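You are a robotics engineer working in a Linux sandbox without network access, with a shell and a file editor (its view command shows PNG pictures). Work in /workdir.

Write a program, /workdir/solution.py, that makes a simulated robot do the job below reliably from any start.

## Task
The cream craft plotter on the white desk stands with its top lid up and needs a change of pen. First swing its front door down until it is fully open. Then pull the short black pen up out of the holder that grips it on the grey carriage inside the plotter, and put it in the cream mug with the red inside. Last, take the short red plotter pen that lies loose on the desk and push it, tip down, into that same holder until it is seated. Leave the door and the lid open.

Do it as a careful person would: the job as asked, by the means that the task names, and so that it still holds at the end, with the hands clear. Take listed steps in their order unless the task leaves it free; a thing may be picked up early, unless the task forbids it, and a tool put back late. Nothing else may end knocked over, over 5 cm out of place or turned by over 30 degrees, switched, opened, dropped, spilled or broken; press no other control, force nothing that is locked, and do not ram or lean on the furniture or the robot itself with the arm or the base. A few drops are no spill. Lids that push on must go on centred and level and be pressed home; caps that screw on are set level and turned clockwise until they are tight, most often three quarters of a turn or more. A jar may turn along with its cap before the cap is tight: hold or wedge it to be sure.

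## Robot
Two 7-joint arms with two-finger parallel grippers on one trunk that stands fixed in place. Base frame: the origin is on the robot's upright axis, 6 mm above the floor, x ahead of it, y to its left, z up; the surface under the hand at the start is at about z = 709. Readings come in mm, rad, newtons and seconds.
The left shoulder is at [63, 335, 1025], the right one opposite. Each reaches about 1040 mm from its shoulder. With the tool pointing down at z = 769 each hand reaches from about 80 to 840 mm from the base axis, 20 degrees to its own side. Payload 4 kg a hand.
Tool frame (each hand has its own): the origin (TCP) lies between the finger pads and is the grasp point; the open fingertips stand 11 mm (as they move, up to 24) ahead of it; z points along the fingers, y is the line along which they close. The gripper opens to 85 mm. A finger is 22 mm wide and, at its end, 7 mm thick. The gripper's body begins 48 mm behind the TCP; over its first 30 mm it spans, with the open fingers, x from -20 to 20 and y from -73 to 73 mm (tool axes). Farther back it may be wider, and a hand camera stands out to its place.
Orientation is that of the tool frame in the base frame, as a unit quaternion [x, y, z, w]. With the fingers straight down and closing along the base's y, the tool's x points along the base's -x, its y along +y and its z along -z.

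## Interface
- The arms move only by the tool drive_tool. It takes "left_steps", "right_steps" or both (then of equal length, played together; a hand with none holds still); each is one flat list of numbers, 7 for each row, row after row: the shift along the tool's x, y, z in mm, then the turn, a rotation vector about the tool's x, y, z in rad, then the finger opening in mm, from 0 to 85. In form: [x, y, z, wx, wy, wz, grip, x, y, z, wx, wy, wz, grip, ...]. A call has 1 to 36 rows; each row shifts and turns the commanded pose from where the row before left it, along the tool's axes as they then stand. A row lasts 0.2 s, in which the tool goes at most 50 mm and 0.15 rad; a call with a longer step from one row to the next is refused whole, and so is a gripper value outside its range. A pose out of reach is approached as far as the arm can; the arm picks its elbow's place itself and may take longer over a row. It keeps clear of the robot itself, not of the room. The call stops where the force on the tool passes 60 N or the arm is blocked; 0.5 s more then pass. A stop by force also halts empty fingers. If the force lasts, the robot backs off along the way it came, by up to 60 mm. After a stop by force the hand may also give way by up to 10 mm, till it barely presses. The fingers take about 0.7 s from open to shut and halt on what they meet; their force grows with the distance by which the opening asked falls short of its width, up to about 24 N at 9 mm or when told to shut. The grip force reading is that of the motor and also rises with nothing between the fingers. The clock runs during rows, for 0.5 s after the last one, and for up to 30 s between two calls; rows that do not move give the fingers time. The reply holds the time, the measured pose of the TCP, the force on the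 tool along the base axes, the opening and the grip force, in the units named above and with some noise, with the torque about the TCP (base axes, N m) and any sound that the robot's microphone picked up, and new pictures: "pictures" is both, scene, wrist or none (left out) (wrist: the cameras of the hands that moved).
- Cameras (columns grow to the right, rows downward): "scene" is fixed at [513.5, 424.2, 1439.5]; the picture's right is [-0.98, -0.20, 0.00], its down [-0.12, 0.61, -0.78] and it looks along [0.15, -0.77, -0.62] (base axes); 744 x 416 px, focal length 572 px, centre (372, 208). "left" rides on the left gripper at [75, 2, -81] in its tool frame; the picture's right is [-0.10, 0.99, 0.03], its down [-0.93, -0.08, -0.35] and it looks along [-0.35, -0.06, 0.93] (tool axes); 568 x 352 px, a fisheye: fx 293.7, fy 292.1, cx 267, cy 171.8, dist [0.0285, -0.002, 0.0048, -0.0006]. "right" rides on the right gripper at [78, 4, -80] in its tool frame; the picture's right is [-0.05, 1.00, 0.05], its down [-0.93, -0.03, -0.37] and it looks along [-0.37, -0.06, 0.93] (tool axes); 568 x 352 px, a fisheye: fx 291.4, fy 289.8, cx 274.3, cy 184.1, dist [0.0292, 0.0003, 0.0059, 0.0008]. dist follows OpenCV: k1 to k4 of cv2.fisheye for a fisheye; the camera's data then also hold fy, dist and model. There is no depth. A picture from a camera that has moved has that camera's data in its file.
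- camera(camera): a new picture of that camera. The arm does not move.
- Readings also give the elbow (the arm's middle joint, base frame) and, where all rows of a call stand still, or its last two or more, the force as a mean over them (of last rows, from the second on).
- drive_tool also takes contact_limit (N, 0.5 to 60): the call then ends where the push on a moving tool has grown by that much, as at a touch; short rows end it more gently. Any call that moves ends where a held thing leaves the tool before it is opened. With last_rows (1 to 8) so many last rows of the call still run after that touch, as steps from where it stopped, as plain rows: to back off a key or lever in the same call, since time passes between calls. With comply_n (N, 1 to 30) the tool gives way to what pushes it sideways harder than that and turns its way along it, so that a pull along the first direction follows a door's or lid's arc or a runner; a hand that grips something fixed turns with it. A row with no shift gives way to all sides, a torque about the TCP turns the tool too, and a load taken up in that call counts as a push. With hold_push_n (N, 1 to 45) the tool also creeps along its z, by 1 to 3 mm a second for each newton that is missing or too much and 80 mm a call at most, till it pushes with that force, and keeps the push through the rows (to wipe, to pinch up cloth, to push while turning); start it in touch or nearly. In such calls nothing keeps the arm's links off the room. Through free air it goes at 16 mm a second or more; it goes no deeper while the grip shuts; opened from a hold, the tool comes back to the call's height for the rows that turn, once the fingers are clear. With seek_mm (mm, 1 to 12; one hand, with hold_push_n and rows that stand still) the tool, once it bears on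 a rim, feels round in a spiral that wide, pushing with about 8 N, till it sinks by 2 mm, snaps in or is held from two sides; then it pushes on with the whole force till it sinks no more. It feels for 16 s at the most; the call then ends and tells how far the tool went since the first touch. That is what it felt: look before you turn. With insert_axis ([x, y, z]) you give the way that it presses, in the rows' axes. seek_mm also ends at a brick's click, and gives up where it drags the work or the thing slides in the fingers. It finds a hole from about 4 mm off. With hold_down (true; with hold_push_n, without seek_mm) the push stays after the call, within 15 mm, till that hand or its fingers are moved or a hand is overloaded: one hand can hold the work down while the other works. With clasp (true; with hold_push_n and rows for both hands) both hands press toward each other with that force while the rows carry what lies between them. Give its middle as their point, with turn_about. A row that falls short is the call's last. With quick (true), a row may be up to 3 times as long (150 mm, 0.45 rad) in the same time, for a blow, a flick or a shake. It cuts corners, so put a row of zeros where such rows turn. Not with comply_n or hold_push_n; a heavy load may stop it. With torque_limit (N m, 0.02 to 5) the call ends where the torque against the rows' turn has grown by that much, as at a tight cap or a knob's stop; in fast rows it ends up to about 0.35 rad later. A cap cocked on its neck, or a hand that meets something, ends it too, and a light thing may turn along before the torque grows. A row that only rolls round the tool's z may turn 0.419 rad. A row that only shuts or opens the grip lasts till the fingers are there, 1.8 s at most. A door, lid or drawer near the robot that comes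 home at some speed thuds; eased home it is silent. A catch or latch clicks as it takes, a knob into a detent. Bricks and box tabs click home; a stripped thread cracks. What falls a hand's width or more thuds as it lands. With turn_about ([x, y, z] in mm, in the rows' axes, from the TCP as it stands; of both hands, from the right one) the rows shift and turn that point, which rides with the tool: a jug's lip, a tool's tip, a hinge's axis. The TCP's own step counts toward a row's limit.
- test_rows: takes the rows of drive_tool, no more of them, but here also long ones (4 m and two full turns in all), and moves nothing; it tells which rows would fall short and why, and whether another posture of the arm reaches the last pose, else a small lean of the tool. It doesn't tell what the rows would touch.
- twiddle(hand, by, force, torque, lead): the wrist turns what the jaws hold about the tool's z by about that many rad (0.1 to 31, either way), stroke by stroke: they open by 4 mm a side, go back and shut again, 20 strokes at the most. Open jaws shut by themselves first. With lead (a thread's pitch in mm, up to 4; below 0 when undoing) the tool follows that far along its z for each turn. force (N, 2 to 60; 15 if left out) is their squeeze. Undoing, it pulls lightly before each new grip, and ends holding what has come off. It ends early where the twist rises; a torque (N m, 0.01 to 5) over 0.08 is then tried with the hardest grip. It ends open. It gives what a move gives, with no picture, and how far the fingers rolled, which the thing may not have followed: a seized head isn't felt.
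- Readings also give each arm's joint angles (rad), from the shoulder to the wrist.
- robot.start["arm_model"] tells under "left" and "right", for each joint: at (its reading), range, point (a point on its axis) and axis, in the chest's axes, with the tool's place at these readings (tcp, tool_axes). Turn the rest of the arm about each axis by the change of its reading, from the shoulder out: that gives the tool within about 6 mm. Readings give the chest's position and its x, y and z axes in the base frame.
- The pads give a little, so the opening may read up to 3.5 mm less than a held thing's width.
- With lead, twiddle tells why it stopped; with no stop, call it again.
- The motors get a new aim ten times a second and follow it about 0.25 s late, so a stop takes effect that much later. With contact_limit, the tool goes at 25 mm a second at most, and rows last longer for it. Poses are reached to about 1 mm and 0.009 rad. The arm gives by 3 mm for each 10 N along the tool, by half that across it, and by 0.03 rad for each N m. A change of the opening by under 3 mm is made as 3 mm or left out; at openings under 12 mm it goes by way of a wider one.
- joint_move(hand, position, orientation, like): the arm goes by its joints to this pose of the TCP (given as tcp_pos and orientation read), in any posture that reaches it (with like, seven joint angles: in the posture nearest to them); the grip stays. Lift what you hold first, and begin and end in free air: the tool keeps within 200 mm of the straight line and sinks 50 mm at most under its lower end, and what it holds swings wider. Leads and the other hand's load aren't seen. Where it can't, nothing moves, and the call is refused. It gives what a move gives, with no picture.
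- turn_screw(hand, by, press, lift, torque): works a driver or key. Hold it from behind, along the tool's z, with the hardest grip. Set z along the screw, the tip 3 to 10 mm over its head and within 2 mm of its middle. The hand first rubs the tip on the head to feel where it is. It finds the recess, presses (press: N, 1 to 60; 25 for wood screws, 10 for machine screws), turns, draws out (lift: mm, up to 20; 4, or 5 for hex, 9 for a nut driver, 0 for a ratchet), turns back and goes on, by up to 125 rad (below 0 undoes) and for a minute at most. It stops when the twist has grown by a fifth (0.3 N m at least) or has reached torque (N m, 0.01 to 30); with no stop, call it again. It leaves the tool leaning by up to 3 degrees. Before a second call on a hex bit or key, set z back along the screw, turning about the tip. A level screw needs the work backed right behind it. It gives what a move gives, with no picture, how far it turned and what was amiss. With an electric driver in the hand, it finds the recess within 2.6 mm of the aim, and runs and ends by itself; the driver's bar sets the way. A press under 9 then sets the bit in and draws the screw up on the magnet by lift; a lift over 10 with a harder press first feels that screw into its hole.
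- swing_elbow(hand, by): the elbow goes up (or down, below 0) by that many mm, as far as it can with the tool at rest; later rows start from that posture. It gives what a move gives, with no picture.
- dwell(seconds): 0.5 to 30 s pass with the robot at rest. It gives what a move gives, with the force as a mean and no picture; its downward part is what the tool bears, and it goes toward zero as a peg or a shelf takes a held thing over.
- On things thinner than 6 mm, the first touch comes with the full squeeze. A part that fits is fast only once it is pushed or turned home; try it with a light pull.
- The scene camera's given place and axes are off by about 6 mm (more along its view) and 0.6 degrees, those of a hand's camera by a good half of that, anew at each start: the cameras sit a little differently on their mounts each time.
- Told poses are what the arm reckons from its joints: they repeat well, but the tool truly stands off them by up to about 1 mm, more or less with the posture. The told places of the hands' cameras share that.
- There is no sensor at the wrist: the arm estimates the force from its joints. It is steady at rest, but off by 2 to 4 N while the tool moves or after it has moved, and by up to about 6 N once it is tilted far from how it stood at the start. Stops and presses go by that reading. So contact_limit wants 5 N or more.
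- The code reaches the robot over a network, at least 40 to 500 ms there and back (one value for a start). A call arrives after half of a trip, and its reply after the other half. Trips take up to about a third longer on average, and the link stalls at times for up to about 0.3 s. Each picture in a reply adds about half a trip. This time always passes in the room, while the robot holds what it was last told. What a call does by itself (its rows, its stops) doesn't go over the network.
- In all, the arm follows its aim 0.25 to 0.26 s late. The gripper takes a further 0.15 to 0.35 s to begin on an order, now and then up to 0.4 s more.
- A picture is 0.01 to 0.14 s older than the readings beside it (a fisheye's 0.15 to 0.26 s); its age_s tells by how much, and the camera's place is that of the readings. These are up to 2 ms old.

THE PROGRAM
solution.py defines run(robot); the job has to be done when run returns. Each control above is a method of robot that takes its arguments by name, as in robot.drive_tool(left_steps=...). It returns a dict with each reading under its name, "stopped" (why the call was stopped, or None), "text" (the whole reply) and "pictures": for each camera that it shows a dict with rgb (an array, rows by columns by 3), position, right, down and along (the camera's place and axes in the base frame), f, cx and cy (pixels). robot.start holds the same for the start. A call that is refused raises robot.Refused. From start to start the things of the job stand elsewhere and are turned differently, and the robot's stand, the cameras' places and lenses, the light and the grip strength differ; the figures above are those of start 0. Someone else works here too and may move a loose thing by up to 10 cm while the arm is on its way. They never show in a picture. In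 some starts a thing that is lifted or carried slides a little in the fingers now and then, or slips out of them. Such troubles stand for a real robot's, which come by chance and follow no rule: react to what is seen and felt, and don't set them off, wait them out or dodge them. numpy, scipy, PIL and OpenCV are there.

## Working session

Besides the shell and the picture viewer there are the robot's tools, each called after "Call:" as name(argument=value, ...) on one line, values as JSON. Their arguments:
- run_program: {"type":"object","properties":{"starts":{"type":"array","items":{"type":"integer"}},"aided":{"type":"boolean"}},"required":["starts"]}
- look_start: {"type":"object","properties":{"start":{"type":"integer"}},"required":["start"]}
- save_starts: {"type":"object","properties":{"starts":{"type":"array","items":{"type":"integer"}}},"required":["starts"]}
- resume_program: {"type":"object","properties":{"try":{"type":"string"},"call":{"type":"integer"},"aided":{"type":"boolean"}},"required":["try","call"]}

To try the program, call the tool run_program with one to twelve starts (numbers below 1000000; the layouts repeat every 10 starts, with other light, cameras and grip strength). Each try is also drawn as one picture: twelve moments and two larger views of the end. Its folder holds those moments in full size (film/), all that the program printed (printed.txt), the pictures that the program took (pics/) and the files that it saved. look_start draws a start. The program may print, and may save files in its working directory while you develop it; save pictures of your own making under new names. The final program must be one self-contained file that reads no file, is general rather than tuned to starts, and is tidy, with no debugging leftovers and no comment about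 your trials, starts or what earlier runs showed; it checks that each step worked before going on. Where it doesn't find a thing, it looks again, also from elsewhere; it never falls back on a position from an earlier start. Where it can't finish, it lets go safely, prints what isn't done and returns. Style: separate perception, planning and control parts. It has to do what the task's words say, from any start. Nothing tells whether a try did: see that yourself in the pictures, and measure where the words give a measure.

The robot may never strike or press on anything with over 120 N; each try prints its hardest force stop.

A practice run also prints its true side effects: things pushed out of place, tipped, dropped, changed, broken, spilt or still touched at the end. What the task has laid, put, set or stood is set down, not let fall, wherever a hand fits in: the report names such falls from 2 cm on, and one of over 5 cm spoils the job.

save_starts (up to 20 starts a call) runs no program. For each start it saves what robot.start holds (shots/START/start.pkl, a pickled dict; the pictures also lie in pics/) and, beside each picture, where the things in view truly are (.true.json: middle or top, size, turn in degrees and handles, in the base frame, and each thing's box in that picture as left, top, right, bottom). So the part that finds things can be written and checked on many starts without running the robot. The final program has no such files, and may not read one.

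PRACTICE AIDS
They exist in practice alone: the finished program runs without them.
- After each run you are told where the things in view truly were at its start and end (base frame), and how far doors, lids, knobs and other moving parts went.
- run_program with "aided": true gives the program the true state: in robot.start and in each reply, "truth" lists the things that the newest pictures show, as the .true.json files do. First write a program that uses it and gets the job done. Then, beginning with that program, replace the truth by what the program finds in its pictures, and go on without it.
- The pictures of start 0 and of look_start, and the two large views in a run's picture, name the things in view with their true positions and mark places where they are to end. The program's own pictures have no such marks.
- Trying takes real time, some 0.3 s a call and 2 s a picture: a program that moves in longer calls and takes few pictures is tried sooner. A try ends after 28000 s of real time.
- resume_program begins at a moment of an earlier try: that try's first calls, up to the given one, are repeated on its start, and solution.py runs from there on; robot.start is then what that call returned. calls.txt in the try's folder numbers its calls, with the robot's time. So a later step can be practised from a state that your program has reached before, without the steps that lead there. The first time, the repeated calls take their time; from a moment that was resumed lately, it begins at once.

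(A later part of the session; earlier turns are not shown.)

```bash
cd /workdir && cat src/p5_job.py
```

```text
# ======================================================================================
# The job: getting about and finding things
# ======================================================================================


class Worker:
    """Moves one hand at a time about the workplace, and finds the things in it."""

    def __init__(self, robot):
        self.rig = Rig(robot)
        self.hand, self.scene, self.plan = None, None, None
        self.pen_place = None
        self.plotter_in_doubt = False

    @property
    def arms(self):
        """Both arms, the one at work first."""
        return [hand.arm for hand in sorted(self.rig.hands, key=lambda one: one is not self.hand)]

    def first_able(self, planning, *targets):
        return next(filter(None, (planning(arm, self.scene, *targets) for arm in self.arms)), None)

    def travel(self, goal, hand=None):
        hand = hand or self.hand
        if hand.pose.is_near(goal, 1.0, 0.7 * DEG):
            return
        planner = Planner(hand.arm, self.scene, hand.opening, hand.held)
        for prepare in (hand.raise_elbow, lambda: self.regroup(hand)):
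            prepare()
            for route in itertools.islice(planner.routes(hand.pose, goal), 6):
                if hand.can_follow(route):
                    hand.move(*route)
                    return
        raise Failure(f"there is no clear way for the {hand.name} hand")

    def regroup(self, hand):
        """Lift a hand high over the mat, and let its arm take an easy posture there."""
        start, over_mat = hand.pose, self.scene.mat.frame.world([-80, 0, 280])
        lifted = start.shifted(max(0, over_mat[2] - 80 - start.p[2]) * UP)
        hand.drive(hand.rows([lifted], 15))
        hand.drive(hand.rows([Pose(start.R, over_mat)], 30))
        hand.settle(Pose(aim(yaw_of(over_mat - hand.arm.shoulder), 55 * DEG), over_mat))

    @contextlib.contextmanager
    def leaving_by(self, *poses):
        """Work among things, and go out through these poses however the work ends."""
        try:
            yield
        finally:
            for pose in poses:
                self.hand.move(pose, speed=60)

    def use(self, arm):
        """Work with this arm from now on, with the other one out of its way."""
        if self.hand is None or self.hand.arm is not arm:
            idle, chosen = sorted(self.rig.hands, key=lambda hand: hand.arm is arm)
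            self.travel(idle.arm.rest, idle)
            self.hand = chosen

    def begin(self, plan, purpose):
        """Make the plan's arm ready, and give the plan's poses."""
        if plan is None:
            raise Failure(f"no hand has room to {purpose}")
        self.use(plan.arm)
        if self.hand.mount_error is None:
            self.calibrate()
        self.plan = plan
        return plan.poses

    def bearing(self, spot):
        """The direction from the shoulder to a spot, in degrees against the plotter's."""
        return wrap(yaw_of(spot - self.hand.arm.shoulder) - self.scene.plotter.yaw) / DEG

    def views_of(self, target, angles, freedom=30):
        """Look at a target from each bearing, dip and distance that is in reach."""
        for bearing, dip, distance in angles:
            planner = Planner(self.hand.arm, self.scene, self.hand.opening, self.hand.held)
            plan = plan_look(planner, target, self.scene.plotter.yaw + bearing * DEG, dip * DEG,
                             distance, freedom * DEG)
            if plan:
                self.travel(plan.poses[0])
                yield self.hand.look()

    @staticmethod
    def first_find(finder, views, least):
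        """Take more and more of the views, until the newest ones let the finder succeed."""
        taken = []
        for view in views:
            taken.append(view)
            found = finder(taken[-least:]) if len(taken) >= least else None
            if found is not None:
                return found
        return None

    def overviews(self):
        mat = self.scene.mat.frame
        yield from self.views_of(mat.world([20, 0, 0]), [(0, 62, 340)])
        yield from self.views_of(mat.world([130, -20, 45]), [
            (10, 40, 400), (-15, 20, 370), (-20, 50, 330), (15, 30, 330)])

    def calibrate(self):
        """Find out how the hand's camera sits, in views of the mat, and give those views."""
        def corrected(views):
            self.hand.mount_error = error = mount_error(views)
            return None if error is None else [view.correct(error) for view in views]

        self.hand.set_jaws(WIDE_OPEN)
        return required(self.first_find(corrected, self.overviews(), 3), "the camera's seat")

    def locate_mat(self):
        mat = find_mat(self.rig.look_round())
        for hand in self.rig.hands:
            hand.unwind()
        mat = mat or find_mat(self.rig.look_round())
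        for turn in (0, 35, -35):
            if mat is None:
                for hand in self.rig.hands:
                    hand.move(Pose(aim(turn * DEG, 45 * DEG), hand.arm.rest.p + [100, 0, 0]))
                mat = find_mat(self.rig.look_round())
        return required(mat, "the cutting mat")

    def survey(self):
        """Find the mat, the plotter behind it and the mug."""
        mat = self.locate_mat()
        self.scene = Scene(mat, Plotter.behind(mat))
        door_end = self.scene.plotter.at([0, Plotter.BAY_END, 0])
        self.use(min(self.arms, key=lambda arm: np.linalg.norm(arm.shoulder - door_end)))
        views = self.calibrate()
        self.scene.mat = required(refine_mat(views, mat), "the cutting mat")
        self.scene.plotter = Plotter.behind(self.scene.mat)
        self.locate_plotter(views[1:])
        self.locate_mug()

    def locate_plotter(self, first_views=()):
        """Find the plotter and its door anew; with first views from afar, its size as well."""
        expected = self.scene.plotter
        views = self.views_of(expected.at([30, 0, 80]), [
            (0, 25, 300), (-20, 35, 330), (20, 30, 330), (-10, 15, 360)])
        self.scene.plotter = required(self.first_find(
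            lambda views: find_plotter(views, expected, size_known=not first_views),
            itertools.chain(first_views, views), 3 if first_views else 2), "the plotter")
        self.plotter_in_doubt = False

    def locate_mug(self):
        """Look for the mug where it last stood, and then all over the desk."""
        spots = [self.scene.mat.frame.world([x, y, 98])
                 for x, y in ((-40, -300), (-150, -420), (0, 0), (0, 300))]
        for spot in ([self.scene.mug.mouth] if self.scene.mug else []) + spots:
            bearing = self.bearing(spot)
            views = self.views_of(spot, [(bearing - 10, 35, 330), (bearing + 20, 50, 250)])
            mug = self.first_find(functools.partial(find_mug, centre=spot, reach=300), views, 2)
            if mug:
                self.scene.mug = mug
                return
        raise Failure("the mug wasn't found")

    def inspect_holder(self, ink):
        """Find the holder; give the pen of this colour in it, or None, and the lowest view."""
        def contents(views):
            holder = find_holder(views, self.scene.plotter)
            if holder is None:
                return None
            self.scene.holder = holder
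            return (find_holder_pen(views, self.scene.plotter, holder, ink),
                    min(views, key=lambda view: view.pose.p[2]))

        expected = Pen(self.scene.likely_holder, -UP, self.scene.plotter.scale[1])
        self.begin(self.first_able(plan_push, expected), "reach the holder")
        self.hand.set_jaws(WIDE_OPEN)
        if self.plotter_in_doubt:
            self.locate_plotter()
        views = self.views_of(expected.middle, [
            (-5, 32, 180), (-40, 22, 190), (-10, 10, 170), (-25, 35, 240), (-30, 12, 220)], 24)
        return required(self.first_find(contents, views, 3), "the pen holder")

    def mug_shows_pen(self):
        plans = [plan_peek(arm, self.scene) for arm in self.arms]
        peek, = self.begin(plans[0] if plans[0] and plans[0].cost < 2 else cheapest(plans),
                           "look into the mug")
        self.travel(peek)
        self.hand.set_jaws(WIDE_OPEN)
        return pen_shade(self.hand.look(), self.scene.mug, self.scene.mat.frame.p[2]) > 0.025

    def pen_in_view(self, view, ink, spot, reach):
        """The pen that lies within reach of a spot, on the desk or on the plotter's bed or door."""
        plotter, scale = self.scene.plotter, self.scene.plotter.scale[1]
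        for raised in (False, True):
            level = plotter.at(raised * Plotter.BED * UP)[2] + Pen.COLLAR * scale
            pen = find_lying_pen([view], ink, np.append(spot[:2], level), reach, scale)
            if pen and plotter.bears(pen.middle) == raised:
                return pen
        return None

    def locate_pen(self, ink):
        """Look for a lying pen where it last was, and then all over the desk."""
        spots = [self.scene.mat.frame.world([x, y, 0]) for x, y in (
            (-190, -390), (0, -120), (170, -60), (30, -350), (0, 170), (-250, -520))]
        if self.pen_place is not None:
            spots.insert(0, np.append(self.pen_place[:2], self.scene.mat.frame.p[2]))
        for spot in spots:
            plan = self.first_able(plan_overlook, spot)
            if plan:
                overlook, = self.begin(plan, "look for the pen")
                self.travel(overlook)
                self.hand.set_jaws(WIDE_OPEN)
                pen = self.pen_in_view(self.hand.look(), ink, spot, 260)
                if pen:
                    self.pen_place = pen.middle
                    return pen
        raise Failure(f"the {ink.name} pen wasn't found")


# ======================================================================================
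# The job: its steps
# ======================================================================================

ATTEMPTS = 6
DOOR_OPEN = 85 * DEG
SEATED_WITHIN = 2.0
SHUT_GAP = 6.0


class Job(Worker):
    """The steps of the job. Each starts with empty hands and looks how things stand."""

    def open_door(self):
        self.hand.set_jaws(WIDE_OPEN)
        if self.plotter_in_doubt:
            self.locate_plotter()
        for _ in range(3):
            if self.scene.plotter.door_angle < 5 * DEG:
                self.pry_door()
            elif self.scene.plotter.door_angle < DOOR_OPEN:
                self.lower_door()
            self.hand.set_jaws(WIDE_OPEN)
            self.locate_plotter()
            if self.scene.plotter.door_angle >= DOOR_OPEN:
                return
        raise Failure("the door doesn't come down")

    def pry_door(self):
        above, begun, turned, pulled, lifted = self.begin(
            cheapest(plan_pry(arm, self.scene) for arm in self.arms), "open the door")
        self.hand.set_jaws(AROUND_DOOR)
        self.travel(above)
        if self.hand.feel(begun, force=9):
            raise Failure("the fingers didn't get round the door")
        self.hand.set_jaws(ON_DOOR)
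        self.hand.move(turned, speed=3)
        self.hand.set_jaws(AROUND_DOOR)
        self.hand.feel(pulled, force=9)
        self.hand.move(self.hand.pose.shifted(lifted.p - pulled.p), speed=80)

    def lower_door(self):
        above, *arc = self.begin(self.first_able(plan_sweep), "lower the door")
        self.hand.set_jaws(0.0)
        self.travel(above)
        self.hand.feel(*arc, force=12)
        self.hand.move(self.hand.pose.shifted(70 * UP), speed=80)

    def pull_out(self, pen):
        back, lifted, before, on = self.begin(
            plan_taking(self.arms, self.scene, pen, plan_lowering), "pull the pen out")
        self.hand.set_jaws(AROUND_PEN)
        self.travel(before)
        if self.hand.feel(on, force=8, speed=25):
            raise Failure("the fingers didn't get round the pen")
        self.hand.grasp(pen)
        try:
            self.hand.move(lifted, speed=30)
        except Failure:
            self.hand.release()
            raise
        self.hand.move(back, speed=100)

    def pick_up(self, ink, delivery):
        """Take a lying pen, making sure of its place twice on the way down."""
        pen = self.locate_pen(ink)
        high, low, on = self.begin(plan_taking(self.arms, self.scene, pen, delivery),
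                                   f"pick up the {ink.name} pen")
        correction = level_pose(0, 0, 0, 0)
        for go, pose in ((self.travel, high), (self.hand.move, low)):
            go(correction @ pose)
            seen = self.pen_in_view(self.hand.look(), ink, pen.middle, 70)
            if not seen or np.linalg.norm([seen.middle - pen.middle, seen.tip - pen.tip]) > 20:
                raise Failure(f"the {ink.name} pen is no longer where it was")
            correction = seen.lying_frame @ pen.lying_frame.inverse()
            self.hand.set_jaws(AROUND_PEN)
        on = correction @ on
        self.hand.feel(on.shifted(15 * UP), on.shifted(-4 * UP), force=6, speed=10)
        if self.hand.pose.p[2] > on.p[2] + 6:
            raise Failure("something is in the fingers' way")
        self.hand.move(self.hand.pose.shifted(0.5 * UP), speed=20)
        self.hand.grasp(seen)
        self.grasped_extent = red_extent(self.hand.look(), self.hand.pen)
        self.hand.move(on.shifted(60 * UP), speed=60)

    def lay_down(self, plan):
        above, down = self.begin(plan, "lay the pen down")
        self.travel(above)
        with self.leaving_by(above):
            self.hand.feel(down.shifted(-2 * UP), force=6, speed=15)
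            self.hand.move(self.hand.pose.shifted(0.5 * UP), speed=20)
            self.pen_place = self.hand.pen.middle
            self.hand.release()

    def bring(self, ink, delivery):
        """Get the pen into a hand that can make the delivery, if need be by way of the mat."""
        for _ in range(3):
            if not self.hand.held:
                self.pick_up(ink, delivery)
            arm, held = self.hand.arm, self.hand.held
            plan = delivery(arm, self.scene, held)
            if plan:
                return self.begin(plan, "deliver the pen")
            self.lay_down(plan_relay(arm, self.arms, self.scene, held, delivery))
        raise Failure(f"no hand gets a good grip on the {ink.name} pen")

    def stow_black_pen(self):
        pen, _ = self.inspect_holder(BLACK)
        if pen:
            self.pull_out(pen)
        for _ in range(4):
            sighting, above, inside = self.bring(BLACK, plan_lowering)
            self.travel(sighting)
            expected = self.scene.mug
            self.scene.mug = find_mug([self.hand.look()], expected.mouth, 160, expected) or expected
            if self.scene.mug is expected:
                self.locate_mug()
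                continue
            shift = self.scene.mug.mouth - expected.mouth
            if np.linalg.norm(shift) < 8 and self.set_in_mug(above.shifted(shift),
                                                             inside.shifted(shift)):
                self.mug_shows_pen()
                return
        raise Failure("the pen doesn't get into the mug")

    def set_in_mug(self, above, inside):
        """Let go of the pen only if it is down in the mug; tell whether it was."""
        self.hand.move(above)
        with self.leaving_by(above):
            self.hand.feel(inside, force=6, speed=25)
            if self.hand.pose.is_near(inside, 12, 5 * DEG) and mug_stands(self.hand.look(), self.scene.mug):
                self.hand.release()
        return self.hand.held is None

    def insert_red_pen(self):
        if self.inspect_holder(RED)[0]:
            return
        before, over, deep = self.bring(RED, plan_insertion)
        self.travel(before)
        with self.leaving_by(over, before):
            self.hand.move(over, speed=60)
            extent = red_extent(self.hand.look(), self.hand.pen)
            if abs(extent - self.grasped_extent).max() > 7:
                raise Failure("the red pen has shifted in the fingers")
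            self.hand.press(deep.p[2], force=22)
            if red_extent(self.hand.look(), self.hand.pen)[1] > extent[1] - 6:
                raise Failure("the red pen didn't go into the holder")
            self.hand.release()

    def measure_seat(self):
        """The red pen in the holder, its height over its seat and the gap under its collar."""
        pen, view = self.inspect_holder(RED)
        required(pen, "the red pen in the holder")
        return pen, pen.middle[2] - self.scene.holder[2], collar_gap(view, pen)

    def push_down(self, pen, then_up):
        """Push the standing pen as deep as it goes and draw it up by so much; give its place."""
        before, on, lowest = self.begin(self.first_able(plan_push, pen), "push the pen")
        self.hand.set_jaws(AROUND_PEN)
        self.travel(before)
        with self.leaving_by(before):
            if self.hand.feel(on, force=8, speed=25):
                raise Failure("the fingers didn't get round the pen")
            self.hand.grasp(pen)
            try:
                self.hand.press(lowest.p[2], force=28)
                self.hand.feel(self.hand.pose.shifted(then_up * UP), force=8, speed=10)
                return self.hand.pen
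            finally:
                self.hand.release()

    def pinch_home(self):
        """Squeeze the pen and its holder together; tell whether they came as close as they can.

        The holder may sink on its slide before the pen is seated, until the tip stands on the
        bed. Then it is first drawn up by the pen, so that a finger fits under it.
        """
        pen, rise, gap = self.measure_seat()
        if gap > SHUT_GAP and gap - rise > 3:
            pen = self.push_down(pen, Plotter.HOLDER_TRAVEL)
        elif rise > 10:
            pen = self.push_down(pen, 0.0)
        plan = self.first_able(plan_pinch, pen)
        if plan is None:
            return False
        before, on = self.begin(plan, "press the pen home")
        self.hand.set_jaws(WIDE_OPEN)
        self.travel(before)
        with self.leaving_by(before):
            if self.hand.feel(on, force=8):
                return False
            self.hand.set_jaws(55.0)
            width = self.hand.opening
            self.hand.set_jaws(WIDE_OPEN)
        return abs(width - 68.2 * pen.scale) < SEATED_WITHIN

    def seat_red_pen(self):
        if not (self.pinch_home() or self.pinch_home()):
            self.push_down(self.measure_seat()[0], 0.0)
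        _, rise, gap = self.measure_seat()
        if rise > SEATED_WITHIN or gap > SHUT_GAP:
            raise Failure("the red pen still stands proud of its holder")

    def withdraw(self):
        if self.hand:
            self.travel(self.hand.arm.rest)

    def note(self, failure):
        print(f"Trouble: {failure}.")
        self.plotter_in_doubt = True
        if isinstance(failure, Slip):
            self.pen_place = failure.place
        elif self.plan:
            self.scene.failed_poses += (self.plan.poses[-1],)

    def recover(self):
        """Get the hand at work empty and into free air; as a last resort it unloads right there."""
        hand = self.hand
        for last_resort in (False, False, True) if hand else ():
            try:
                if hand.held and last_resort:
                    height = hand.pose.p[2] - self.scene.mat.frame.p[2]
                    self.lay_down(Plan(0.0, hand.arm, [hand.pose, hand.pose.shifted(-height * UP)]))
                elif hand.held:
                    self.lay_down(plan_laying(hand.arm, self.scene, hand.held, hand.arm))
                self.regroup(hand)
                return
            except Failure as failure:
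                self.note(failure)

    def attempt(self, step):
        """Try a step until it works; tell whether it did."""
        self.pen_place = None
        for _ in range(ATTEMPTS):
            try:
                step()
                return True
            except Failure as failure:
                self.note(failure)
            self.recover()
        return False


def run(robot):
    job = Job(robot)
    steps = [(job.survey, "finding the plotter and the mug"),
             (job.open_door, "opening the door"),
             (job.stow_black_pen, "putting the black pen in the mug"),
             (job.insert_red_pen, "putting the red pen in the holder"),
             (job.seat_red_pen, "seating the red pen")]
    undone = [name for _, name in itertools.dropwhile(lambda one: job.attempt(one[0]), steps)]
    job.attempt(job.withdraw)
    print(f"Not done: {', '.join(undone)}." if undone else "The pen is changed.")
```

```bash
cd /workdir && cat src/p0_geometry.py src/p1_vision.py
```

```text
"""Change the pen of a craft plotter with a two-armed robot.

The parts are: geometry, perception, planning, control and the job itself.
Lengths are in mm, angles in rad and forces in N, in the base frame unless said otherwise.
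"""
import contextlib
import copy
import functools
import itertools
from dataclasses import dataclass, replace

import cv2
import numpy as np
from scipy.optimize import least_squares
from scipy.spatial import ConvexHull
from scipy.spatial.transform import Rotation

# ======================================================================================
# Geometry
# ======================================================================================

DEG = np.pi / 180
UP = np.array([0.0, 0.0, 1.0])


class Failure(Exception):
    """A step of the job can't be done."""


def required(thing, name):
    if thing is None:
        raise Failure(f"{name} wasn't found")
    return thing


def unit(v):
    v = np.asarray(v, float)
    return v / (np.linalg.norm(v, axis=-1, keepdims=True) + 1e-12)


def wrap(angle):
    return (angle + np.pi) % (2 * np.pi) - np.pi


def heading(yaw):
    return np.array([np.cos(yaw), np.sin(yaw), 0.0])


def yaw_of(v):
    return np.arctan2(v[1], v[0])


def rotation(vector):
    return Rotation.from_rotvec(vector).as_matrix()


def rotation_vector(matrix):
    return Rotation.from_matrix(matrix).as_rotvec()


def swing(a, b):
    """The smallest rotation, as a vector, that takes direction a to direction b."""
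    axis = np.cross(a, b)
    return unit(axis) * np.arctan2(np.linalg.norm(axis), a @ b)


def axes(z, x):
    """Right-handed axes with the given z, and with x as near as can be to the given x."""
    z = unit(z)
    x = unit(x - z * (z @ x))
    return np.column_stack([x, np.cross(z, x), z])


def aim(yaw, dip, roll=0.0):
    """Tool axes with the fingers toward yaw, dip below level; unrolled, the camera is on top."""
    ahead = heading(yaw)
    upright = axes(ahead * np.cos(dip) - UP * np.sin(dip), ahead * np.sin(dip) + UP * np.cos(dip))
    return upright @ rotation(UP * roll)


@dataclass(frozen=True)
class Pose:
    R: np.ndarray
    p: np.ndarray

    def world(self, points):
        return np.asarray(points, float) @ self.R.T + self.p

    def local(self, points):
        return (np.asarray(points, float) - self.p) @ self.R

    def shifted(self, by):
        return Pose(self.R, self.p + by)

    def inverse(self):
        return Pose(self.R.T, -self.p @ self.R)

    def __matmul__(self, other):
        return Pose(self.R @ other.R, self.world(other.p))

    def is_near(self, other, distance, angle):
        off = self.inverse() @ other
        return np.linalg.norm(off.p) < distance and np.linalg.norm(rotation_vector(off.R)) < angle


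def level_pose(x, y, z, yaw):
    return Pose(rotation(UP * yaw), np.array([x, y, z], float))


def placing(R, tool_point, place):
    """The pose with axes R that brings a point given in the tool frame to a place."""
    return Pose(R, place - R @ np.asarray(tool_point, float))


def box(xs, ys, zs):
    return np.array(list(itertools.product(xs, ys, zs)), float)


def ring(radius, z, count=24):
    t = np.arange(count) * 2 * np.pi / count
    return np.column_stack([radius * np.cos(t), radius * np.sin(t), np.full(count, z)])


def lathed(*profile):
    """A solid of revolution about z, from pairs of a radius and a height."""
    return np.vstack([ring(radius, z) for radius, z in profile])


def knuckle(opening):
    """The y and z, in the tool frame, of the joint that carries a finger."""
    y = opening / 2 + 7.5
    return y, np.sqrt(57.5**2 - (y - 13.2) ** 2) - 77.5


def fingertip(opening):
    """How far the fingertips stand ahead of the TCP."""
    return knuckle(opening)[1] + 44.5


def finger_solids(opening):
    """The two pads and then their links, as convex solids in the tool frame."""
    y, z = knuckle(opening)

    def link(half_width, radius, *joints):
        return np.vstack([ring(radius, x, 8)[:, [2, 0, 1]] + [0, *joint]
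                          for x in (-half_width, half_width) for joint in joints])

    side = [box((-11, 11), (y - 7.5, y - 1), (z + 7, fingertip(opening))),
            link(7.5, 2, (y + 2, z + 35), (y + 2, z), (y + 7, z)),
            link(7.5, 6, (y, z), (y + 18, z - 6.5)),
            link(19.5, 6, (y, z), (13.2, -77.5)),
            link(13.5, 6, (y + 18, z - 6.5), (57 + opening / 17, -64 - opening / 3.6))]
    return [solid * [1, sign, 1] for solid in side for sign in (1, -1)]


# ======================================================================================
# Perception: cameras and outline fitting
# ======================================================================================


class View:
    """One picture with its camera's pose and lens; tool and opening are those of its hand."""

    def __init__(self, picture, tool=None, opening=None):
        u, _, vt = np.linalg.svd(np.column_stack([picture[k] for k in ("right", "down", "along")]))
        self.told = self.pose = Pose(u @ vt, np.array(picture["position"], float))
        self.tool, self.opening = tool, opening
        self.rgb = cv2.GaussianBlur(np.asarray(picture["rgb"], np.float32), (0, 0), 0.7)
        self.focal = np.array([picture["f"], picture.get("fy", picture["f"])], float)
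        self.centre = np.array([picture["cx"], picture["cy"]], float)
        self.angles = np.linspace(0, 1.45, 1500)
        if picture.get("model") == "fisheye":
            self.radii = self.angles * np.polyval([*picture["dist"][::-1], 1], self.angles**2)
        else:
            self.radii = np.tan(self.angles)
        self.channels = {}

    def correct(self, error):
        """Allow for the mount's error: a shift and a rotation vector in the camera's axes."""
        self.pose = self.told @ Pose(rotation(error[3:]), error[:3])
        return self

    def project(self, points):
        q = self.pose.local(points)
        off_axis = np.hypot(q[..., 0], q[..., 1]) + 1e-9
        radius = np.interp(np.arctan2(off_axis, q[..., 2]), self.angles, self.radii)
        return q[..., :2] * (radius / off_axis)[..., None] * self.focal + self.centre

    def shows(self, pixels, margin=2):
        size = np.array(self.rgb.shape[1::-1])
        return np.all((pixels >= margin) & (pixels <= size - 1 - margin), axis=-1)

    def sample(self, channel, pixels):
        """A channel's values at pixels, an array of rows by columns by 2."""
        if channel not in self.channels:
            self.channels[channel] = channel(self.rgb).astype(np.float32)
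        return cv2.remap(self.channels[channel], pixels.astype(np.float32), None,
                         cv2.INTER_LINEAR, borderMode=cv2.BORDER_REPLICATE)


def greenness(rgb):
    """High on the blue-green of the cutting mat, low on greys, cream and yellow-green."""
    r, g, b = np.moveaxis(rgb, -1, 0)
    return np.minimum(np.minimum(g - r, 3 * (b - r) + 0.2 * g), 6 * (g - b) + 0.3 * g) / (g + 15)


def redness(rgb):
    """High on pure red, low on pink, orange, brown and everything pale."""
    r, g, b = np.moveaxis(rgb, -1, 0)
    return (r - np.maximum(g, b)) / (r + 20)


def red_excess(rgb):
    return (rgb[..., 0] - rgb[..., 1:].mean(-1)) / 150


def lightness(rgb):
    return np.sqrt(rgb.mean(-1) / 40)


def brightness(rgb):
    """Low on black alone: strong colours count as bright."""
    return np.sqrt(rgb.max(-1) / 40)


def paleness(rgb):
    """High on white and cream, low on black and on strong colours."""
    return np.sqrt(rgb.min(-1) / 40)


class Cone:
    """The directions in which an eye sees a convex solid.

    A solid of two vertices is a lone edge, with its inside on the right as seen.
    """

    def __init__(self, eye, solid):
        self.eye = eye
        rays = unit(solid - eye)
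        flat = rays @ axes(rays.mean(0), np.array([0.61, 0.7, 0.37]))
        flat = flat[:, :2] / np.maximum(flat[:, 2:], 0.02)
        self.first = cv2.convexHull((1000 * flat).astype(np.float32), returnPoints=False)[:, 0]
        self.second = np.roll(self.first, -1)
        if len(solid) == 2:
            self.first, self.second = np.array([[0], [1]])
        sides = np.cross(rays[self.second], rays[self.first])
        self.spans = np.arctan2(np.linalg.norm(sides, axis=1),
                                np.sum(rays[self.first] * rays[self.second], axis=1))
        self.outward = unit(sides)

    def covers(self, points, margin=0.0):
        inside = np.all(unit(points - self.eye) @ self.outward.T < margin, axis=-1)
        return inside & (len(self.outward) > 1)


def in_sight(view, points, hiders=(), margin=0.012):
    """Which points the view shows, clear of its own fingers and of the hiding solids."""
    hiders = list(hiders)
    if view.tool is not None:
        hiders += [view.tool.world(solid) for solid in finger_solids(view.opening)]
    seen = view.shows(view.project(points))
    for solid in hiders:
        seen &= ~Cone(view.pose.p, solid).covers(points, margin)
    return seen


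@dataclass
class Model:
    """A thing as a union of convex solids that depends on some parameters, and its look."""
    solids: object        # parameters -> list of vertex arrays
    channel: object       # rgb -> the values in which the thing stands out
    contrast: float       # the least step at its outline, below 0 if it is the darker side
    hiders: tuple = ()    # solids that may stand before it
    spacing: float = 3.0  # pixels between the points of its outline


class Outline:
    """Points along the outline of a model in one view, tied to the model's vertices."""

    def __init__(self, view, model, params):
        self.view, self.model = view, model
        solids = model.solids(params)
        vertices = np.vstack(solids)
        cones = [Cone(view.pose.p, solid) for solid in solids]
        parts, base = [], 0
        for solid, cone in zip(solids, cones):
            ends = np.cumsum(cone.spans)
            at = np.arange(0.001, ends[-1], model.spacing / view.focal[0])
            side = np.searchsorted(ends, at)
            share = (ends[side] - at) / (cone.spans[side] + 1e-12)
            mix = np.zeros((len(at), len(vertices)))
            mix[np.arange(len(at)), base + cone.first[side]] = share
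            mix[np.arange(len(at)), base + cone.second[side]] = 1 - share
            outer = np.ones(len(at), bool)
            for other in cones:
                if other is not cone:
                    outer &= ~other.covers(mix @ vertices, 0.004)
            parts.append((mix[outer], cone.outward[side][outer]))
            base += len(solid)
        mix, outward = (np.vstack(column) for column in zip(*parts))
        points = mix @ vertices
        seen = in_sight(view, points, model.hiders)
        self.mix, self.points = mix[seen], points[seen]
        self.normals = unit(view.project(self.points + outward[seen]) - view.project(self.points))
        self.share_in_sight = seen.sum() / max(len(seen), 1)

    def agreement(self, shifts, width):
        """For each shift of the model, the mean step across its outline, from -1 to 1."""
        pixels = self.view.project(self.points + shifts[:, None])
        inside, outside = (self.view.sample(self.model.channel, pixels + side * self.normals)
                           for side in (-width, width))
        step = np.tanh((inside - outside) / (4 * self.model.contrast))
        return np.mean(step * self.view.shows(pixels), axis=1)

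    def snap(self, reach):
        """Find the best edge within reach pixels of each point, and how far to trust it."""
        blur = max(0.7, reach / 8)
        offsets = np.arange(-reach - 3, reach + 3.1, 0.5)
        pixels = self.view.project(self.points)
        across = pixels[:, None] + offsets[:, None] * self.normals[:, None]
        along = (self.normals[:, ::-1] * [1, -1])[:, None]
        profile = np.mean([self.view.sample(self.model.channel, across + k * along)
                           for k in (-1, 0, 1)], axis=0)
        profile = cv2.GaussianBlur(profile, (0, 1), 2 * blur)
        step = -np.gradient(profile, 0.5, axis=1) * (2.5 + 2 * blur) / self.model.contrast
        peak = (step >= np.roll(step, 1, 1)) & (step > np.roll(step, -1, 1))
        nearness = np.exp(-((offsets / reach) ** 2)) * (abs(offsets) <= reach)
        merit = np.sqrt(np.maximum(step, 0)) * peak * nearness
        rows, best = np.arange(len(step)), np.clip(merit.argmax(1), 1, len(offsets) - 2)
        low, top, high = (step[rows, best + k] for k in (-1, 0, 1))
        fine = np.clip((high - low) / (2 * (2 * top - low - high) + 1e-9), -1, 1)
        self.edges = pixels + (offsets[best] + 0.5 * fine)[:, None] * self.normals
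        self.trust = np.clip(top / 2, 0, 1) * (merit[rows, best] > 0)

    def misses(self, vertices):
        return np.sum((self.view.project(self.mix @ vertices) - self.edges) * self.normals, axis=1)


def outlines(views, model, params):
    found = [Outline(view, model, params) for view in views]
    return [outline for outline in found if len(outline.points) > 4]


def search(views, model, params, shifts, width):
    """How well the model's outline agrees with the views, for each of the shifts."""
    scores = [outline.agreement(shifts, width) for outline in outlines(views, model, params)]
    return np.sum(scores, axis=0) / len(views) + np.zeros(len(shifts))


def fit(views, model, guess, spread, reaches, prior=None):
    """Move the parameters until the model's outline lies on the edges in the views.

    The spread tells how far each parameter may be from its prior value, which is the guess
    unless given. Edges are sought within each of the reaches in turn, in pixels. Blur lets a
    thing seem larger or smaller all round, so the width of that halo is fitted too.
    Returns the parameters and the share of the outline that lies on an edge.
    """
    prior = np.append(guess if prior is None else prior, 0.0)
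    spread = np.append(np.maximum(spread, 1e-6), 1.0)
    scaled = (np.append(guess, 0.0) - prior) / spread

    def misses(x):
        params = prior + x * spread
        vertices = np.vstack(model.solids(params[:-1]))
        return np.concatenate([outline.misses(vertices) for outline in found]) + params[-1]

    def residuals(x):
        miss = misses(x) / (reach / 4)
        return np.concatenate([trust * np.sign(miss) * np.sqrt(np.log1p(miss**2)), 2 * x])

    for reach in reaches:
        found = outlines(views, model, (prior + scaled * spread)[:-1])
        if not found:
            return np.array(guess, float), 0.0
        for outline in found:
            outline.snap(reach)
        trust = np.concatenate([outline.trust for outline in found])
        scaled = least_squares(residuals, scaled, method="lm", max_nfev=15 * len(scaled)).x
    on_edge = (abs(misses(scaled)) < 1.5) & (trust >= 0.5)
    return (prior + scaled * spread)[:-1], float(on_edge.mean())


def lattice(xs, ys, zs, step):
    """Points that fill the given ranges."""
    return box(*[np.arange(low, high + step / 2, step) for low, high in (xs, ys, zs)])


def level_grid(centre, reach, step):
    """A level square of points round a centre, as rows by columns by 3."""
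    x, y = np.meshgrid(*[np.arange(-reach, reach + step / 2, step)] * 2)
    return np.stack([x, y, np.zeros_like(x)], axis=-1) + centre


def patches(mask, least):
    """The connected parts of a mask that have at least so many cells, largest first."""
    count, labels, stats, _ = cv2.connectedComponentsWithStats(mask.astype(np.uint8))
    order = sorted(range(1, count), key=lambda i: -stats[i, cv2.CC_STAT_AREA])
    return [labels == i for i in order if stats[i, cv2.CC_STAT_AREA] >= least]


def mount_error(views):
    """How a hand's camera truly sits, from where its views show the pads of its open fingers."""
    mounts = [view.tool.inverse() @ view.told for view in views]
    mount = Pose(Rotation.from_matrix([one.R for one in mounts]).mean().as_matrix(),
                 np.mean([one.p for one in mounts], axis=0))
    own = [copy.copy(view) for view in views]
    for view in own:
        view.pose, view.tool = mount, None
    opening = np.mean([view.opening for view in views])
    y, z = knuckle(opening)
    pad = np.vstack([box((-10.8, 10.8), (y - 7.2, y - 5.6), (z + 7.2, z + 41.5)),
                     box((-7.8, 7.8), (y - 7.2, y - 5.6), [z + 44.5])])

    def seeming_pads(error):
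        move = mount @ Pose(rotation(error[3:]), error[:3]).inverse() @ mount.inverse()
        return [move.world(pad * [1, side, 1]) for side in (1, -1)]

    model = Model(seeming_pads, brightness, -0.05, tuple(finger_solids(opening)[4:]))
    shifts = lattice((-10, 10), (-10, 10), (-10, 10), 1.0)
    shift = shifts[search(own, model, np.zeros(6), -shifts @ mount.R.T, 2).argmax()]
    error, on_edge = fit(own, model, np.append(shift, np.zeros(3)), [3.5] * 3 + [0.006] * 3,
                         reaches=(4, 3, 2, 2), prior=np.zeros(6))
    return error if on_edge > 0.5 else None
```

```bash
cd /workdir && cat src/p2_things.py
```

```text
# ======================================================================================
# Perception: the things of the job
# ======================================================================================

MAT_THICKNESS = 2.0


@dataclass(frozen=True)
class Mat:
    """The cutting mat before the plotter. Its frame is on the desk, x pointing to the wall."""
    frame: Pose
    depth: float
    width: float

    @property
    def params(self):
        return np.array([*self.frame.p, yaw_of(self.frame.R[:, 0]), self.depth, self.width])


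def mat_solids(params):
    depth, width = params[4:6]
    return [level_pose(*params[:4]).world(
        box((-depth / 2, depth / 2), (-width / 2, width / 2), (0, MAT_THICKNESS)))]


def find_mat(views):
    """Find the mat at the height at which the views agree best on where it is green."""
    best = (0.0, None, None)
    for height in np.arange(620.0, 801.0, 10.0):
        grid = level_grid(np.array([650.0, 100.0, height]), 640, 8.0)
        pixels = [view.project(grid) for view in views]
        votes = sum((view.sample(greenness, at) > 0.2) & view.shows(at)
                    for view, at in zip(views, pixels))
        for patch in patches(votes > 0, 400)[:1]:
            if votes[patch].mean() > best[0]:
                best = (votes[patch].mean(), grid[patch], height)
    if best[1] is None:
        return None
    corners = cv2.boxPoints(cv2.minAreaRect(best[1][:, :2].astype(np.float32)))
    short, long = sorted((corners[1] - corners[0], corners[2] - corners[1]), key=np.linalg.norm)
    middle = corners.mean(0)
    guess = [*middle, best[2], yaw_of(short * np.sign(short @ middle)),
             np.linalg.norm(short), np.linalg.norm(long)]
    params, _ = fit(views, Model(mat_solids, greenness, 0.1, spacing=6), guess,
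                    [40, 40, 30, 0.2, 40, 40], reaches=(24, 16, 12))
    plausible = 180 < params[4] < 370 and 1.1 * params[4] < params[5] < 540
    return Mat(level_pose(*params[:4]), *params[4:]) if plausible else None


def refine_mat(views, mat):
    params, on_edge = fit(views, Model(mat_solids, greenness, 0.1, spacing=6), mat.params,
                          [30, 30, 30, 0.1, 30, 30], reaches=(24, 16, 8, 4, 2, 2))
    return Mat(level_pose(*params[:4]), *params[4:]) if on_edge > 0.6 else None


@dataclass(frozen=True)
class Plotter:
    """The plotter. Its frame is on the desk under the middle of the door, x pointing inward."""
    frame: Pose
    scale: np.ndarray
    door_angle: float

    HINGE = 19.0
    BED = 22.0
    DOOR_TOP = 118.0
    BAY_END = 176.4
    TOP = 129.0
    FULLY_OPEN = 88 * DEG
    HOLDER_HOME = (61.0, -128.5, 69.3)
    HOLDER_SIDE = 18.6
    HOLDER_HEIGHT = 29.2
    HOLDER_TRAVEL = 8.5

    @staticmethod
    def of(params):
        return Plotter(level_pose(*params[:4]), params[4] + np.array([params[5], 0, params[6]]),
                       params[7])

    @staticmethod
    def behind(mat):
        """A first guess: the shut plotter along the mat's far edge."""
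        return Plotter(mat.frame @ level_pose(mat.depth / 2 + 20, -20, 0, 0), np.ones(3), 0.0)

    @property
    def yaw(self):
        return yaw_of(self.frame.R[:, 0])

    @property
    def params(self):
        depth, width, height = self.scale
        return np.array([*self.frame.p, self.yaw, width, depth - width, height - width,
                         self.door_angle])

    def at(self, points):
        """Where points of a plotter of nominal size are on this one."""
        return self.frame.world(np.asarray(points, float) * self.scale)

    def on_door(self, points, angle):
        """Where points that turn with the door are, when it is open by an angle."""
        hinge = self.HINGE * UP
        return self.at(Pose(rotation([0, -angle, 0]), hinge).world(points - hinge))

    def bears(self, point):
        """Whether the point is over the bed or the open door, and so not over the desk."""
        x, y, _ = self.frame.local(point) / self.scale
        return x > self.HINGE - self.DOOR_TOP and abs(y) < self.BAY_END


def plotter_solids(params):
    """The door, the raised lid and two edges of the right housing, all lighter than beside."""
    plotter = Plotter.of(params)
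    width = (2.6 - Plotter.BAY_END, Plotter.BAY_END - 2.6)
    door = box((-2.3, 3.1), width, (15.5, Plotter.DOOR_TOP))
    lid = np.vstack([box((x, x + 6), width, [z]) for x, z in ((125.3, 125.8), (130.3, 257))])
    foot, corner, back = plotter.at([[x, -Plotter.BAY_END, z]
                                     for x, z in ((-4, 25), (-4, Plotter.TOP), (125, Plotter.TOP))])
    return [plotter.on_door(door, plotter.door_angle), plotter.at(lid),
            np.array([foot, corner]), np.array([corner, back])]


def find_plotter(views, expected, size_known):
    """Find the plotter near where it is expected, and how far its door is open."""
    model = Model(plotter_solids, lightness, 0.04, spacing=6)
    shifts = lattice((-60, 60), (-60, 60), (0, 0), 4.0)
    tries = []
    for turn, angle in itertools.product(np.arange(-8, 9, 2) * DEG, np.arange(0, 89, 11) * DEG):
        params = replace(expected, door_angle=angle).params
        params[3] += turn
        scores = search(views, replace(model, spacing=16), params, shifts, 4)
        params[:3] += shifts[scores.argmax()]
        tries.append((scores.max(), params))
    size_spread = [0.001] * 3 if size_known else [0.1, 0.01, 0.01]
    params, on_edge = fit(views, model, max(tries, key=lambda one: one[0])[1],
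                          [20, 20, 0.2, 0.1, *size_spread, 0.2], reaches=(14, 8, 4, 2, 2))
    return Plotter.of(params) if on_edge > 0.65 else None


@dataclass(frozen=True)
class Pen:
    """A plotter pen by its middle, where the collar is, and the direction of its tip."""
    middle: np.ndarray
    direction: np.ndarray
    scale: float

    RADIUS = 5.2
    COLLAR = 8.3
    LYING_DIP = -4.5 * DEG

    @property
    def half_length(self):
        return 41.0 * self.scale

    @property
    def tip(self):
        return self.middle + self.half_length * self.direction

    @property
    def lying_frame(self):
        return Pose(axes(self.direction, UP), self.middle)

    def carried(self, pose):
        """The pen, given in the frame of a pose, in the frame outside it."""
        return Pen(pose.world(self.middle), pose.R @ self.direction, self.scale)

    def solids(self):
        """The rear part, the collar and the front part."""
        frame = Pose(axes(self.direction, np.array([0.61, 0.37, 0.7])), self.middle)
        parts = (lathed((self.RADIUS, -41), (self.RADIUS, -3.5)),
                 lathed((self.COLLAR, -3.5), (self.COLLAR, 0.3)),
                 lathed((self.RADIUS, 0.3), (self.RADIUS, 28), (0.6, 41)))
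        return [frame.world(part * self.scale) for part in parts]


@dataclass(frozen=True)
class Ink:
    """How a pen of one colour stands out."""
    name: str
    channel: object
    contrast: float


BLACK = Ink("black", brightness, -0.04)
RED = Ink("red", red_excess, 0.04)


def carriage_solids(plotter, holder):
    """The dark slider beside the holder, and the pale bar that sticks out of it to the front."""
    frame = Pose(plotter.frame.R, holder)
    return [frame.world(solid * plotter.scale) for solid in (
        box((-10.7, 10.7), (-35.4, -10.7), (-11, 15.8)), box((-50, -13), (-33, -16), (-5, 9)))]


def find_holder(views, plotter):
    """The middle of the pen holder's mouth, wherever the carriage and its slider stand."""
    home = plotter.at(Plotter.HOLDER_HOME)

    def dark_parts(holder):
        y = plotter.frame.local(holder)[1] / plotter.scale[1]
        return [carriage_solids(plotter, holder)[0],
                plotter.at(box((117, 130), (y - 40, y - 13.6), (45, 104.5)))]

    def model_at(holder):
        pen = Pen(holder, -UP, plotter.scale[1])
        return Model(dark_parts, brightness, -0.04,
                     (carriage_solids(plotter, holder)[1], *pen.solids()[:2]))

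    tries = []
    for travel in range(0, 281, 20):
        start = home + travel * plotter.frame.R[:, 1]
        shifts = lattice((-10, 10), (-10, 10), (0, 0), 2.0) @ plotter.frame.R.T
        scores = search(views, model_at(start), start, shifts, 3)
        tries.append((scores.max(), start + shifts[scores.argmax()]))
    holder = max(tries, key=lambda one: one[0])[1]
    slid = [holder + by * plotter.frame.R[:, 0] for by in range(-36, 37, 3)]
    holder = max(slid, key=lambda one: search(views, model_at(one), one, np.zeros((1, 3)), 3)[0])
    holder, on_edge = fit(views, model_at(holder), holder, [6, 6, 0.7], reaches=(6, 4, 2, 2))
    return holder if on_edge > 0.5 else None


def find_holder_pen(views, plotter, holder, ink):
    """The pen of this colour that stands in the holder, however deep."""
    def solids(middle):
        return Pen(middle, -UP, plotter.scale[1]).solids()[:2]

    model = Model(solids, ink.channel, ink.contrast, spacing=2)
    shifts = lattice((0, 0), (0, 0), (-7, 36 if ink is RED else 24), 1.0)
    guess = holder + shifts[search(views, model, holder, shifts, 2).argmax()]
    middle, on_edge = fit(views, model, guess, [0.15, 0.15, 5], reaches=(4, 3, 2, 2))
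    shaft = middle + np.linspace(8, 34, 10)[None, :, None] * UP
    red = np.median([view.sample(redness, view.project(shaft)) for view in views]) > 0.25
    return Pen(middle, -UP, plotter.scale[1]) if on_edge > 0.55 and red == (ink is RED) else None


def collar_gap(view, pen):
    """How much of the standing red pen shows between its collar and the holder's rim."""
    depths = np.arange(-15, 35, 0.25)
    near_side = pen.middle + 6 * unit((view.pose.p - pen.middle) * [1, 1, 0])
    red = view.sample(red_excess, view.project(near_side - depths[None, :, None] * UP))[0]
    return depths[np.argmax((red < 0.3 * np.median(red[depths < 0])) & (depths > 0))]


def lying_pen(params):
    x, y, z, yaw, dip, scale = params
    return Pen(np.array([x, y, z]), aim(yaw, dip)[:, 2], scale)


def pen_shapes(view, ink, centre, reach):
    """The middle and the yaw of each patch round a centre that could be a lying pen."""
    grid = level_grid(centre, reach, 1.5)
    pixels = view.project(grid)
    mask = view.sample(redness, pixels) > 0.25
    if ink is BLACK:
        level = view.sample(brightness, pixels)
        mask = ~mask & (level < 0.78 * cv2.morphologyEx(level, cv2.MORPH_CLOSE, np.ones((17, 17))))
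        mask = cv2.morphologyEx(mask.astype(np.uint8), cv2.MORPH_OPEN, np.ones((3, 3))) > 0
    mask = (mask & view.shows(pixels)).astype(np.uint8)
    for patch in patches(cv2.morphologyEx(mask, cv2.MORPH_CLOSE, np.ones((3, 3))), 130):
        points = grid[patch]
        variances, directions = np.linalg.eigh(np.cov(points[:, :2].T))
        width, length = np.sqrt(12 * variances)
        if 35 < length < 115 and width < min(32, length / 2):
            yield points.mean(0), yaw_of(directions[:, 1])


def find_lying_pen(views, ink, centre, reach, scale):
    """The pen that lies within reach of a centre, with its middle at that height."""
    model = Model(lambda params: lying_pen(params).solids(), ink.channel, ink.contrast, spacing=2)
    shapes = [shape for view in views for shape in pen_shapes(view, ink, centre, reach)]
    shifts = lattice((-20, 20), (-20, 20), (0, 0), 1.5)
    tries = []
    for (middle, yaw), flip in itertools.product(shapes, (0, np.pi)):
        params = np.array([*middle, yaw + flip, Pen.LYING_DIP, scale])
        scores = search(views, replace(model, spacing=5), params, shifts, 2)
        params[:3] += shifts[scores.argmax()]
        tries.append((scores.max(), params))
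    found = []
    for _, guess in sorted(tries, key=lambda one: -one[0])[:6]:
        params, on_edge = fit(views, model, guess, [10, 10, 0.3, 0.3, 0.01, 0.03], (6, 4, 2, 2))
        score = search(views, model, params, np.zeros((1, 3)), 1.5)[0]
        if on_edge > 0.75 and score > 0.35:
            found.append((on_edge + score, lying_pen(params)))
    return max(found, key=lambda one: one[0])[1] if found else None


def red_extent(view, pen):
    """Where the red pen in the fingers is seen to begin and to end, measured from its middle."""
    along, across = np.meshgrid(np.arange(-60, 60, 0.25), np.arange(-4, 5))
    grid = pen.middle + along[..., None] * pen.direction + across[..., None] * view.tool.R[:, 1]
    red = view.sample(redness, view.project(grid)).max(0, keepdims=True) > 0.2
    runs = patches(cv2.morphologyEx(red.astype(np.uint8), cv2.MORPH_CLOSE, np.ones((1, 41))), 40)
    return along[:1][runs[0]][[0, -1]] if runs else np.zeros(2)


@dataclass(frozen=True)
class Mug:
    """The mug by the middle and the inner radius of its mouth."""
    mouth: np.ndarray
    radius: float

    FLOOR = 9.0


def find_mug(views, centre, reach, known=None):
    """The mug whose mouth is within reach of a centre: a wide red disc in a pale rim."""
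    model = Model(lambda params: [ring(params[3], 0, 48) + params[:3]], paleness, -0.12)
    grid = level_grid(centre, reach, 4.0)
    rises = (0, 0) if known else (-16, 16)
    shifts = lattice((-28, 28), (-28, 28), rises, 4.0)
    spread = [20, 20, 0.2, 0.2] if known else [20, 20, 10, 5]
    found = []
    for view in views:
        pixels = view.project(grid)
        for patch in patches((view.sample(redness, pixels) > 0.25) & view.shows(pixels), 40)[:4]:
            guess = np.append(grid[patch].mean(0), known.radius if known else 42.0)
            guess[:3] += shifts[search(views, model, guess, shifts, 5).argmax()]
            params, on_edge = fit(views, model, guess, spread, reaches=(12, 8, 4, 2))
            score = search(views, model, params, np.zeros((1, 3)), 2)[0]
            if on_edge > 0.85 and 37 < params[3] < 54 and abs(params[2] - centre[2]) < 25:
                found.append((score, Mug(params[:3], params[3])))
    return max(found, key=lambda one: one[0])[1] if found else None


def mug_stands(view, mug):
    """Whether what the view shows of the mug's rim is where it should be."""
    model = Model(lambda mouth: [ring(mug.radius, 0, 48) + mouth], paleness, -0.12)
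    mouth, on_edge = fit([view], model, mug.mouth, [3, 3, 0.2], reaches=(12, 6, 3))
    return on_edge > 0.7 and np.linalg.norm(mouth - mug.mouth) < 8


def pen_shade(view, mug, desk_height):
    """How much darker than both its sides the darkest pen-wide bar across the mug's floor is."""
    middle = np.append(mug.mouth[:2], desk_height + Mug.FLOOR + 15)
    strips = box(np.arange(-32, 33), np.arange(-20, 21), [0]).reshape(65, 41, 3)
    shades = []
    for yaw in np.arange(0, 180, 6) * DEG:
        level = view.sample(lightness, view.project(level_pose(*middle, yaw).world(strips)))
        profile = np.convolve(level.mean(1), np.ones(7) / 7, "valid")
        shades.append(np.minimum(profile[:-20], profile[20:]) - profile[10:-10])
    return np.max(shades)


@dataclass
class Scene:
    """What is known of the workplace so far."""
    mat: Mat
    plotter: Plotter
    holder: np.ndarray = None
    mug: Mug = None
    failed_poses: tuple = ()

    @property
    def likely_holder(self):
        return self.plotter.at(Plotter.HOLDER_HOME) if self.holder is None else self.holder
```

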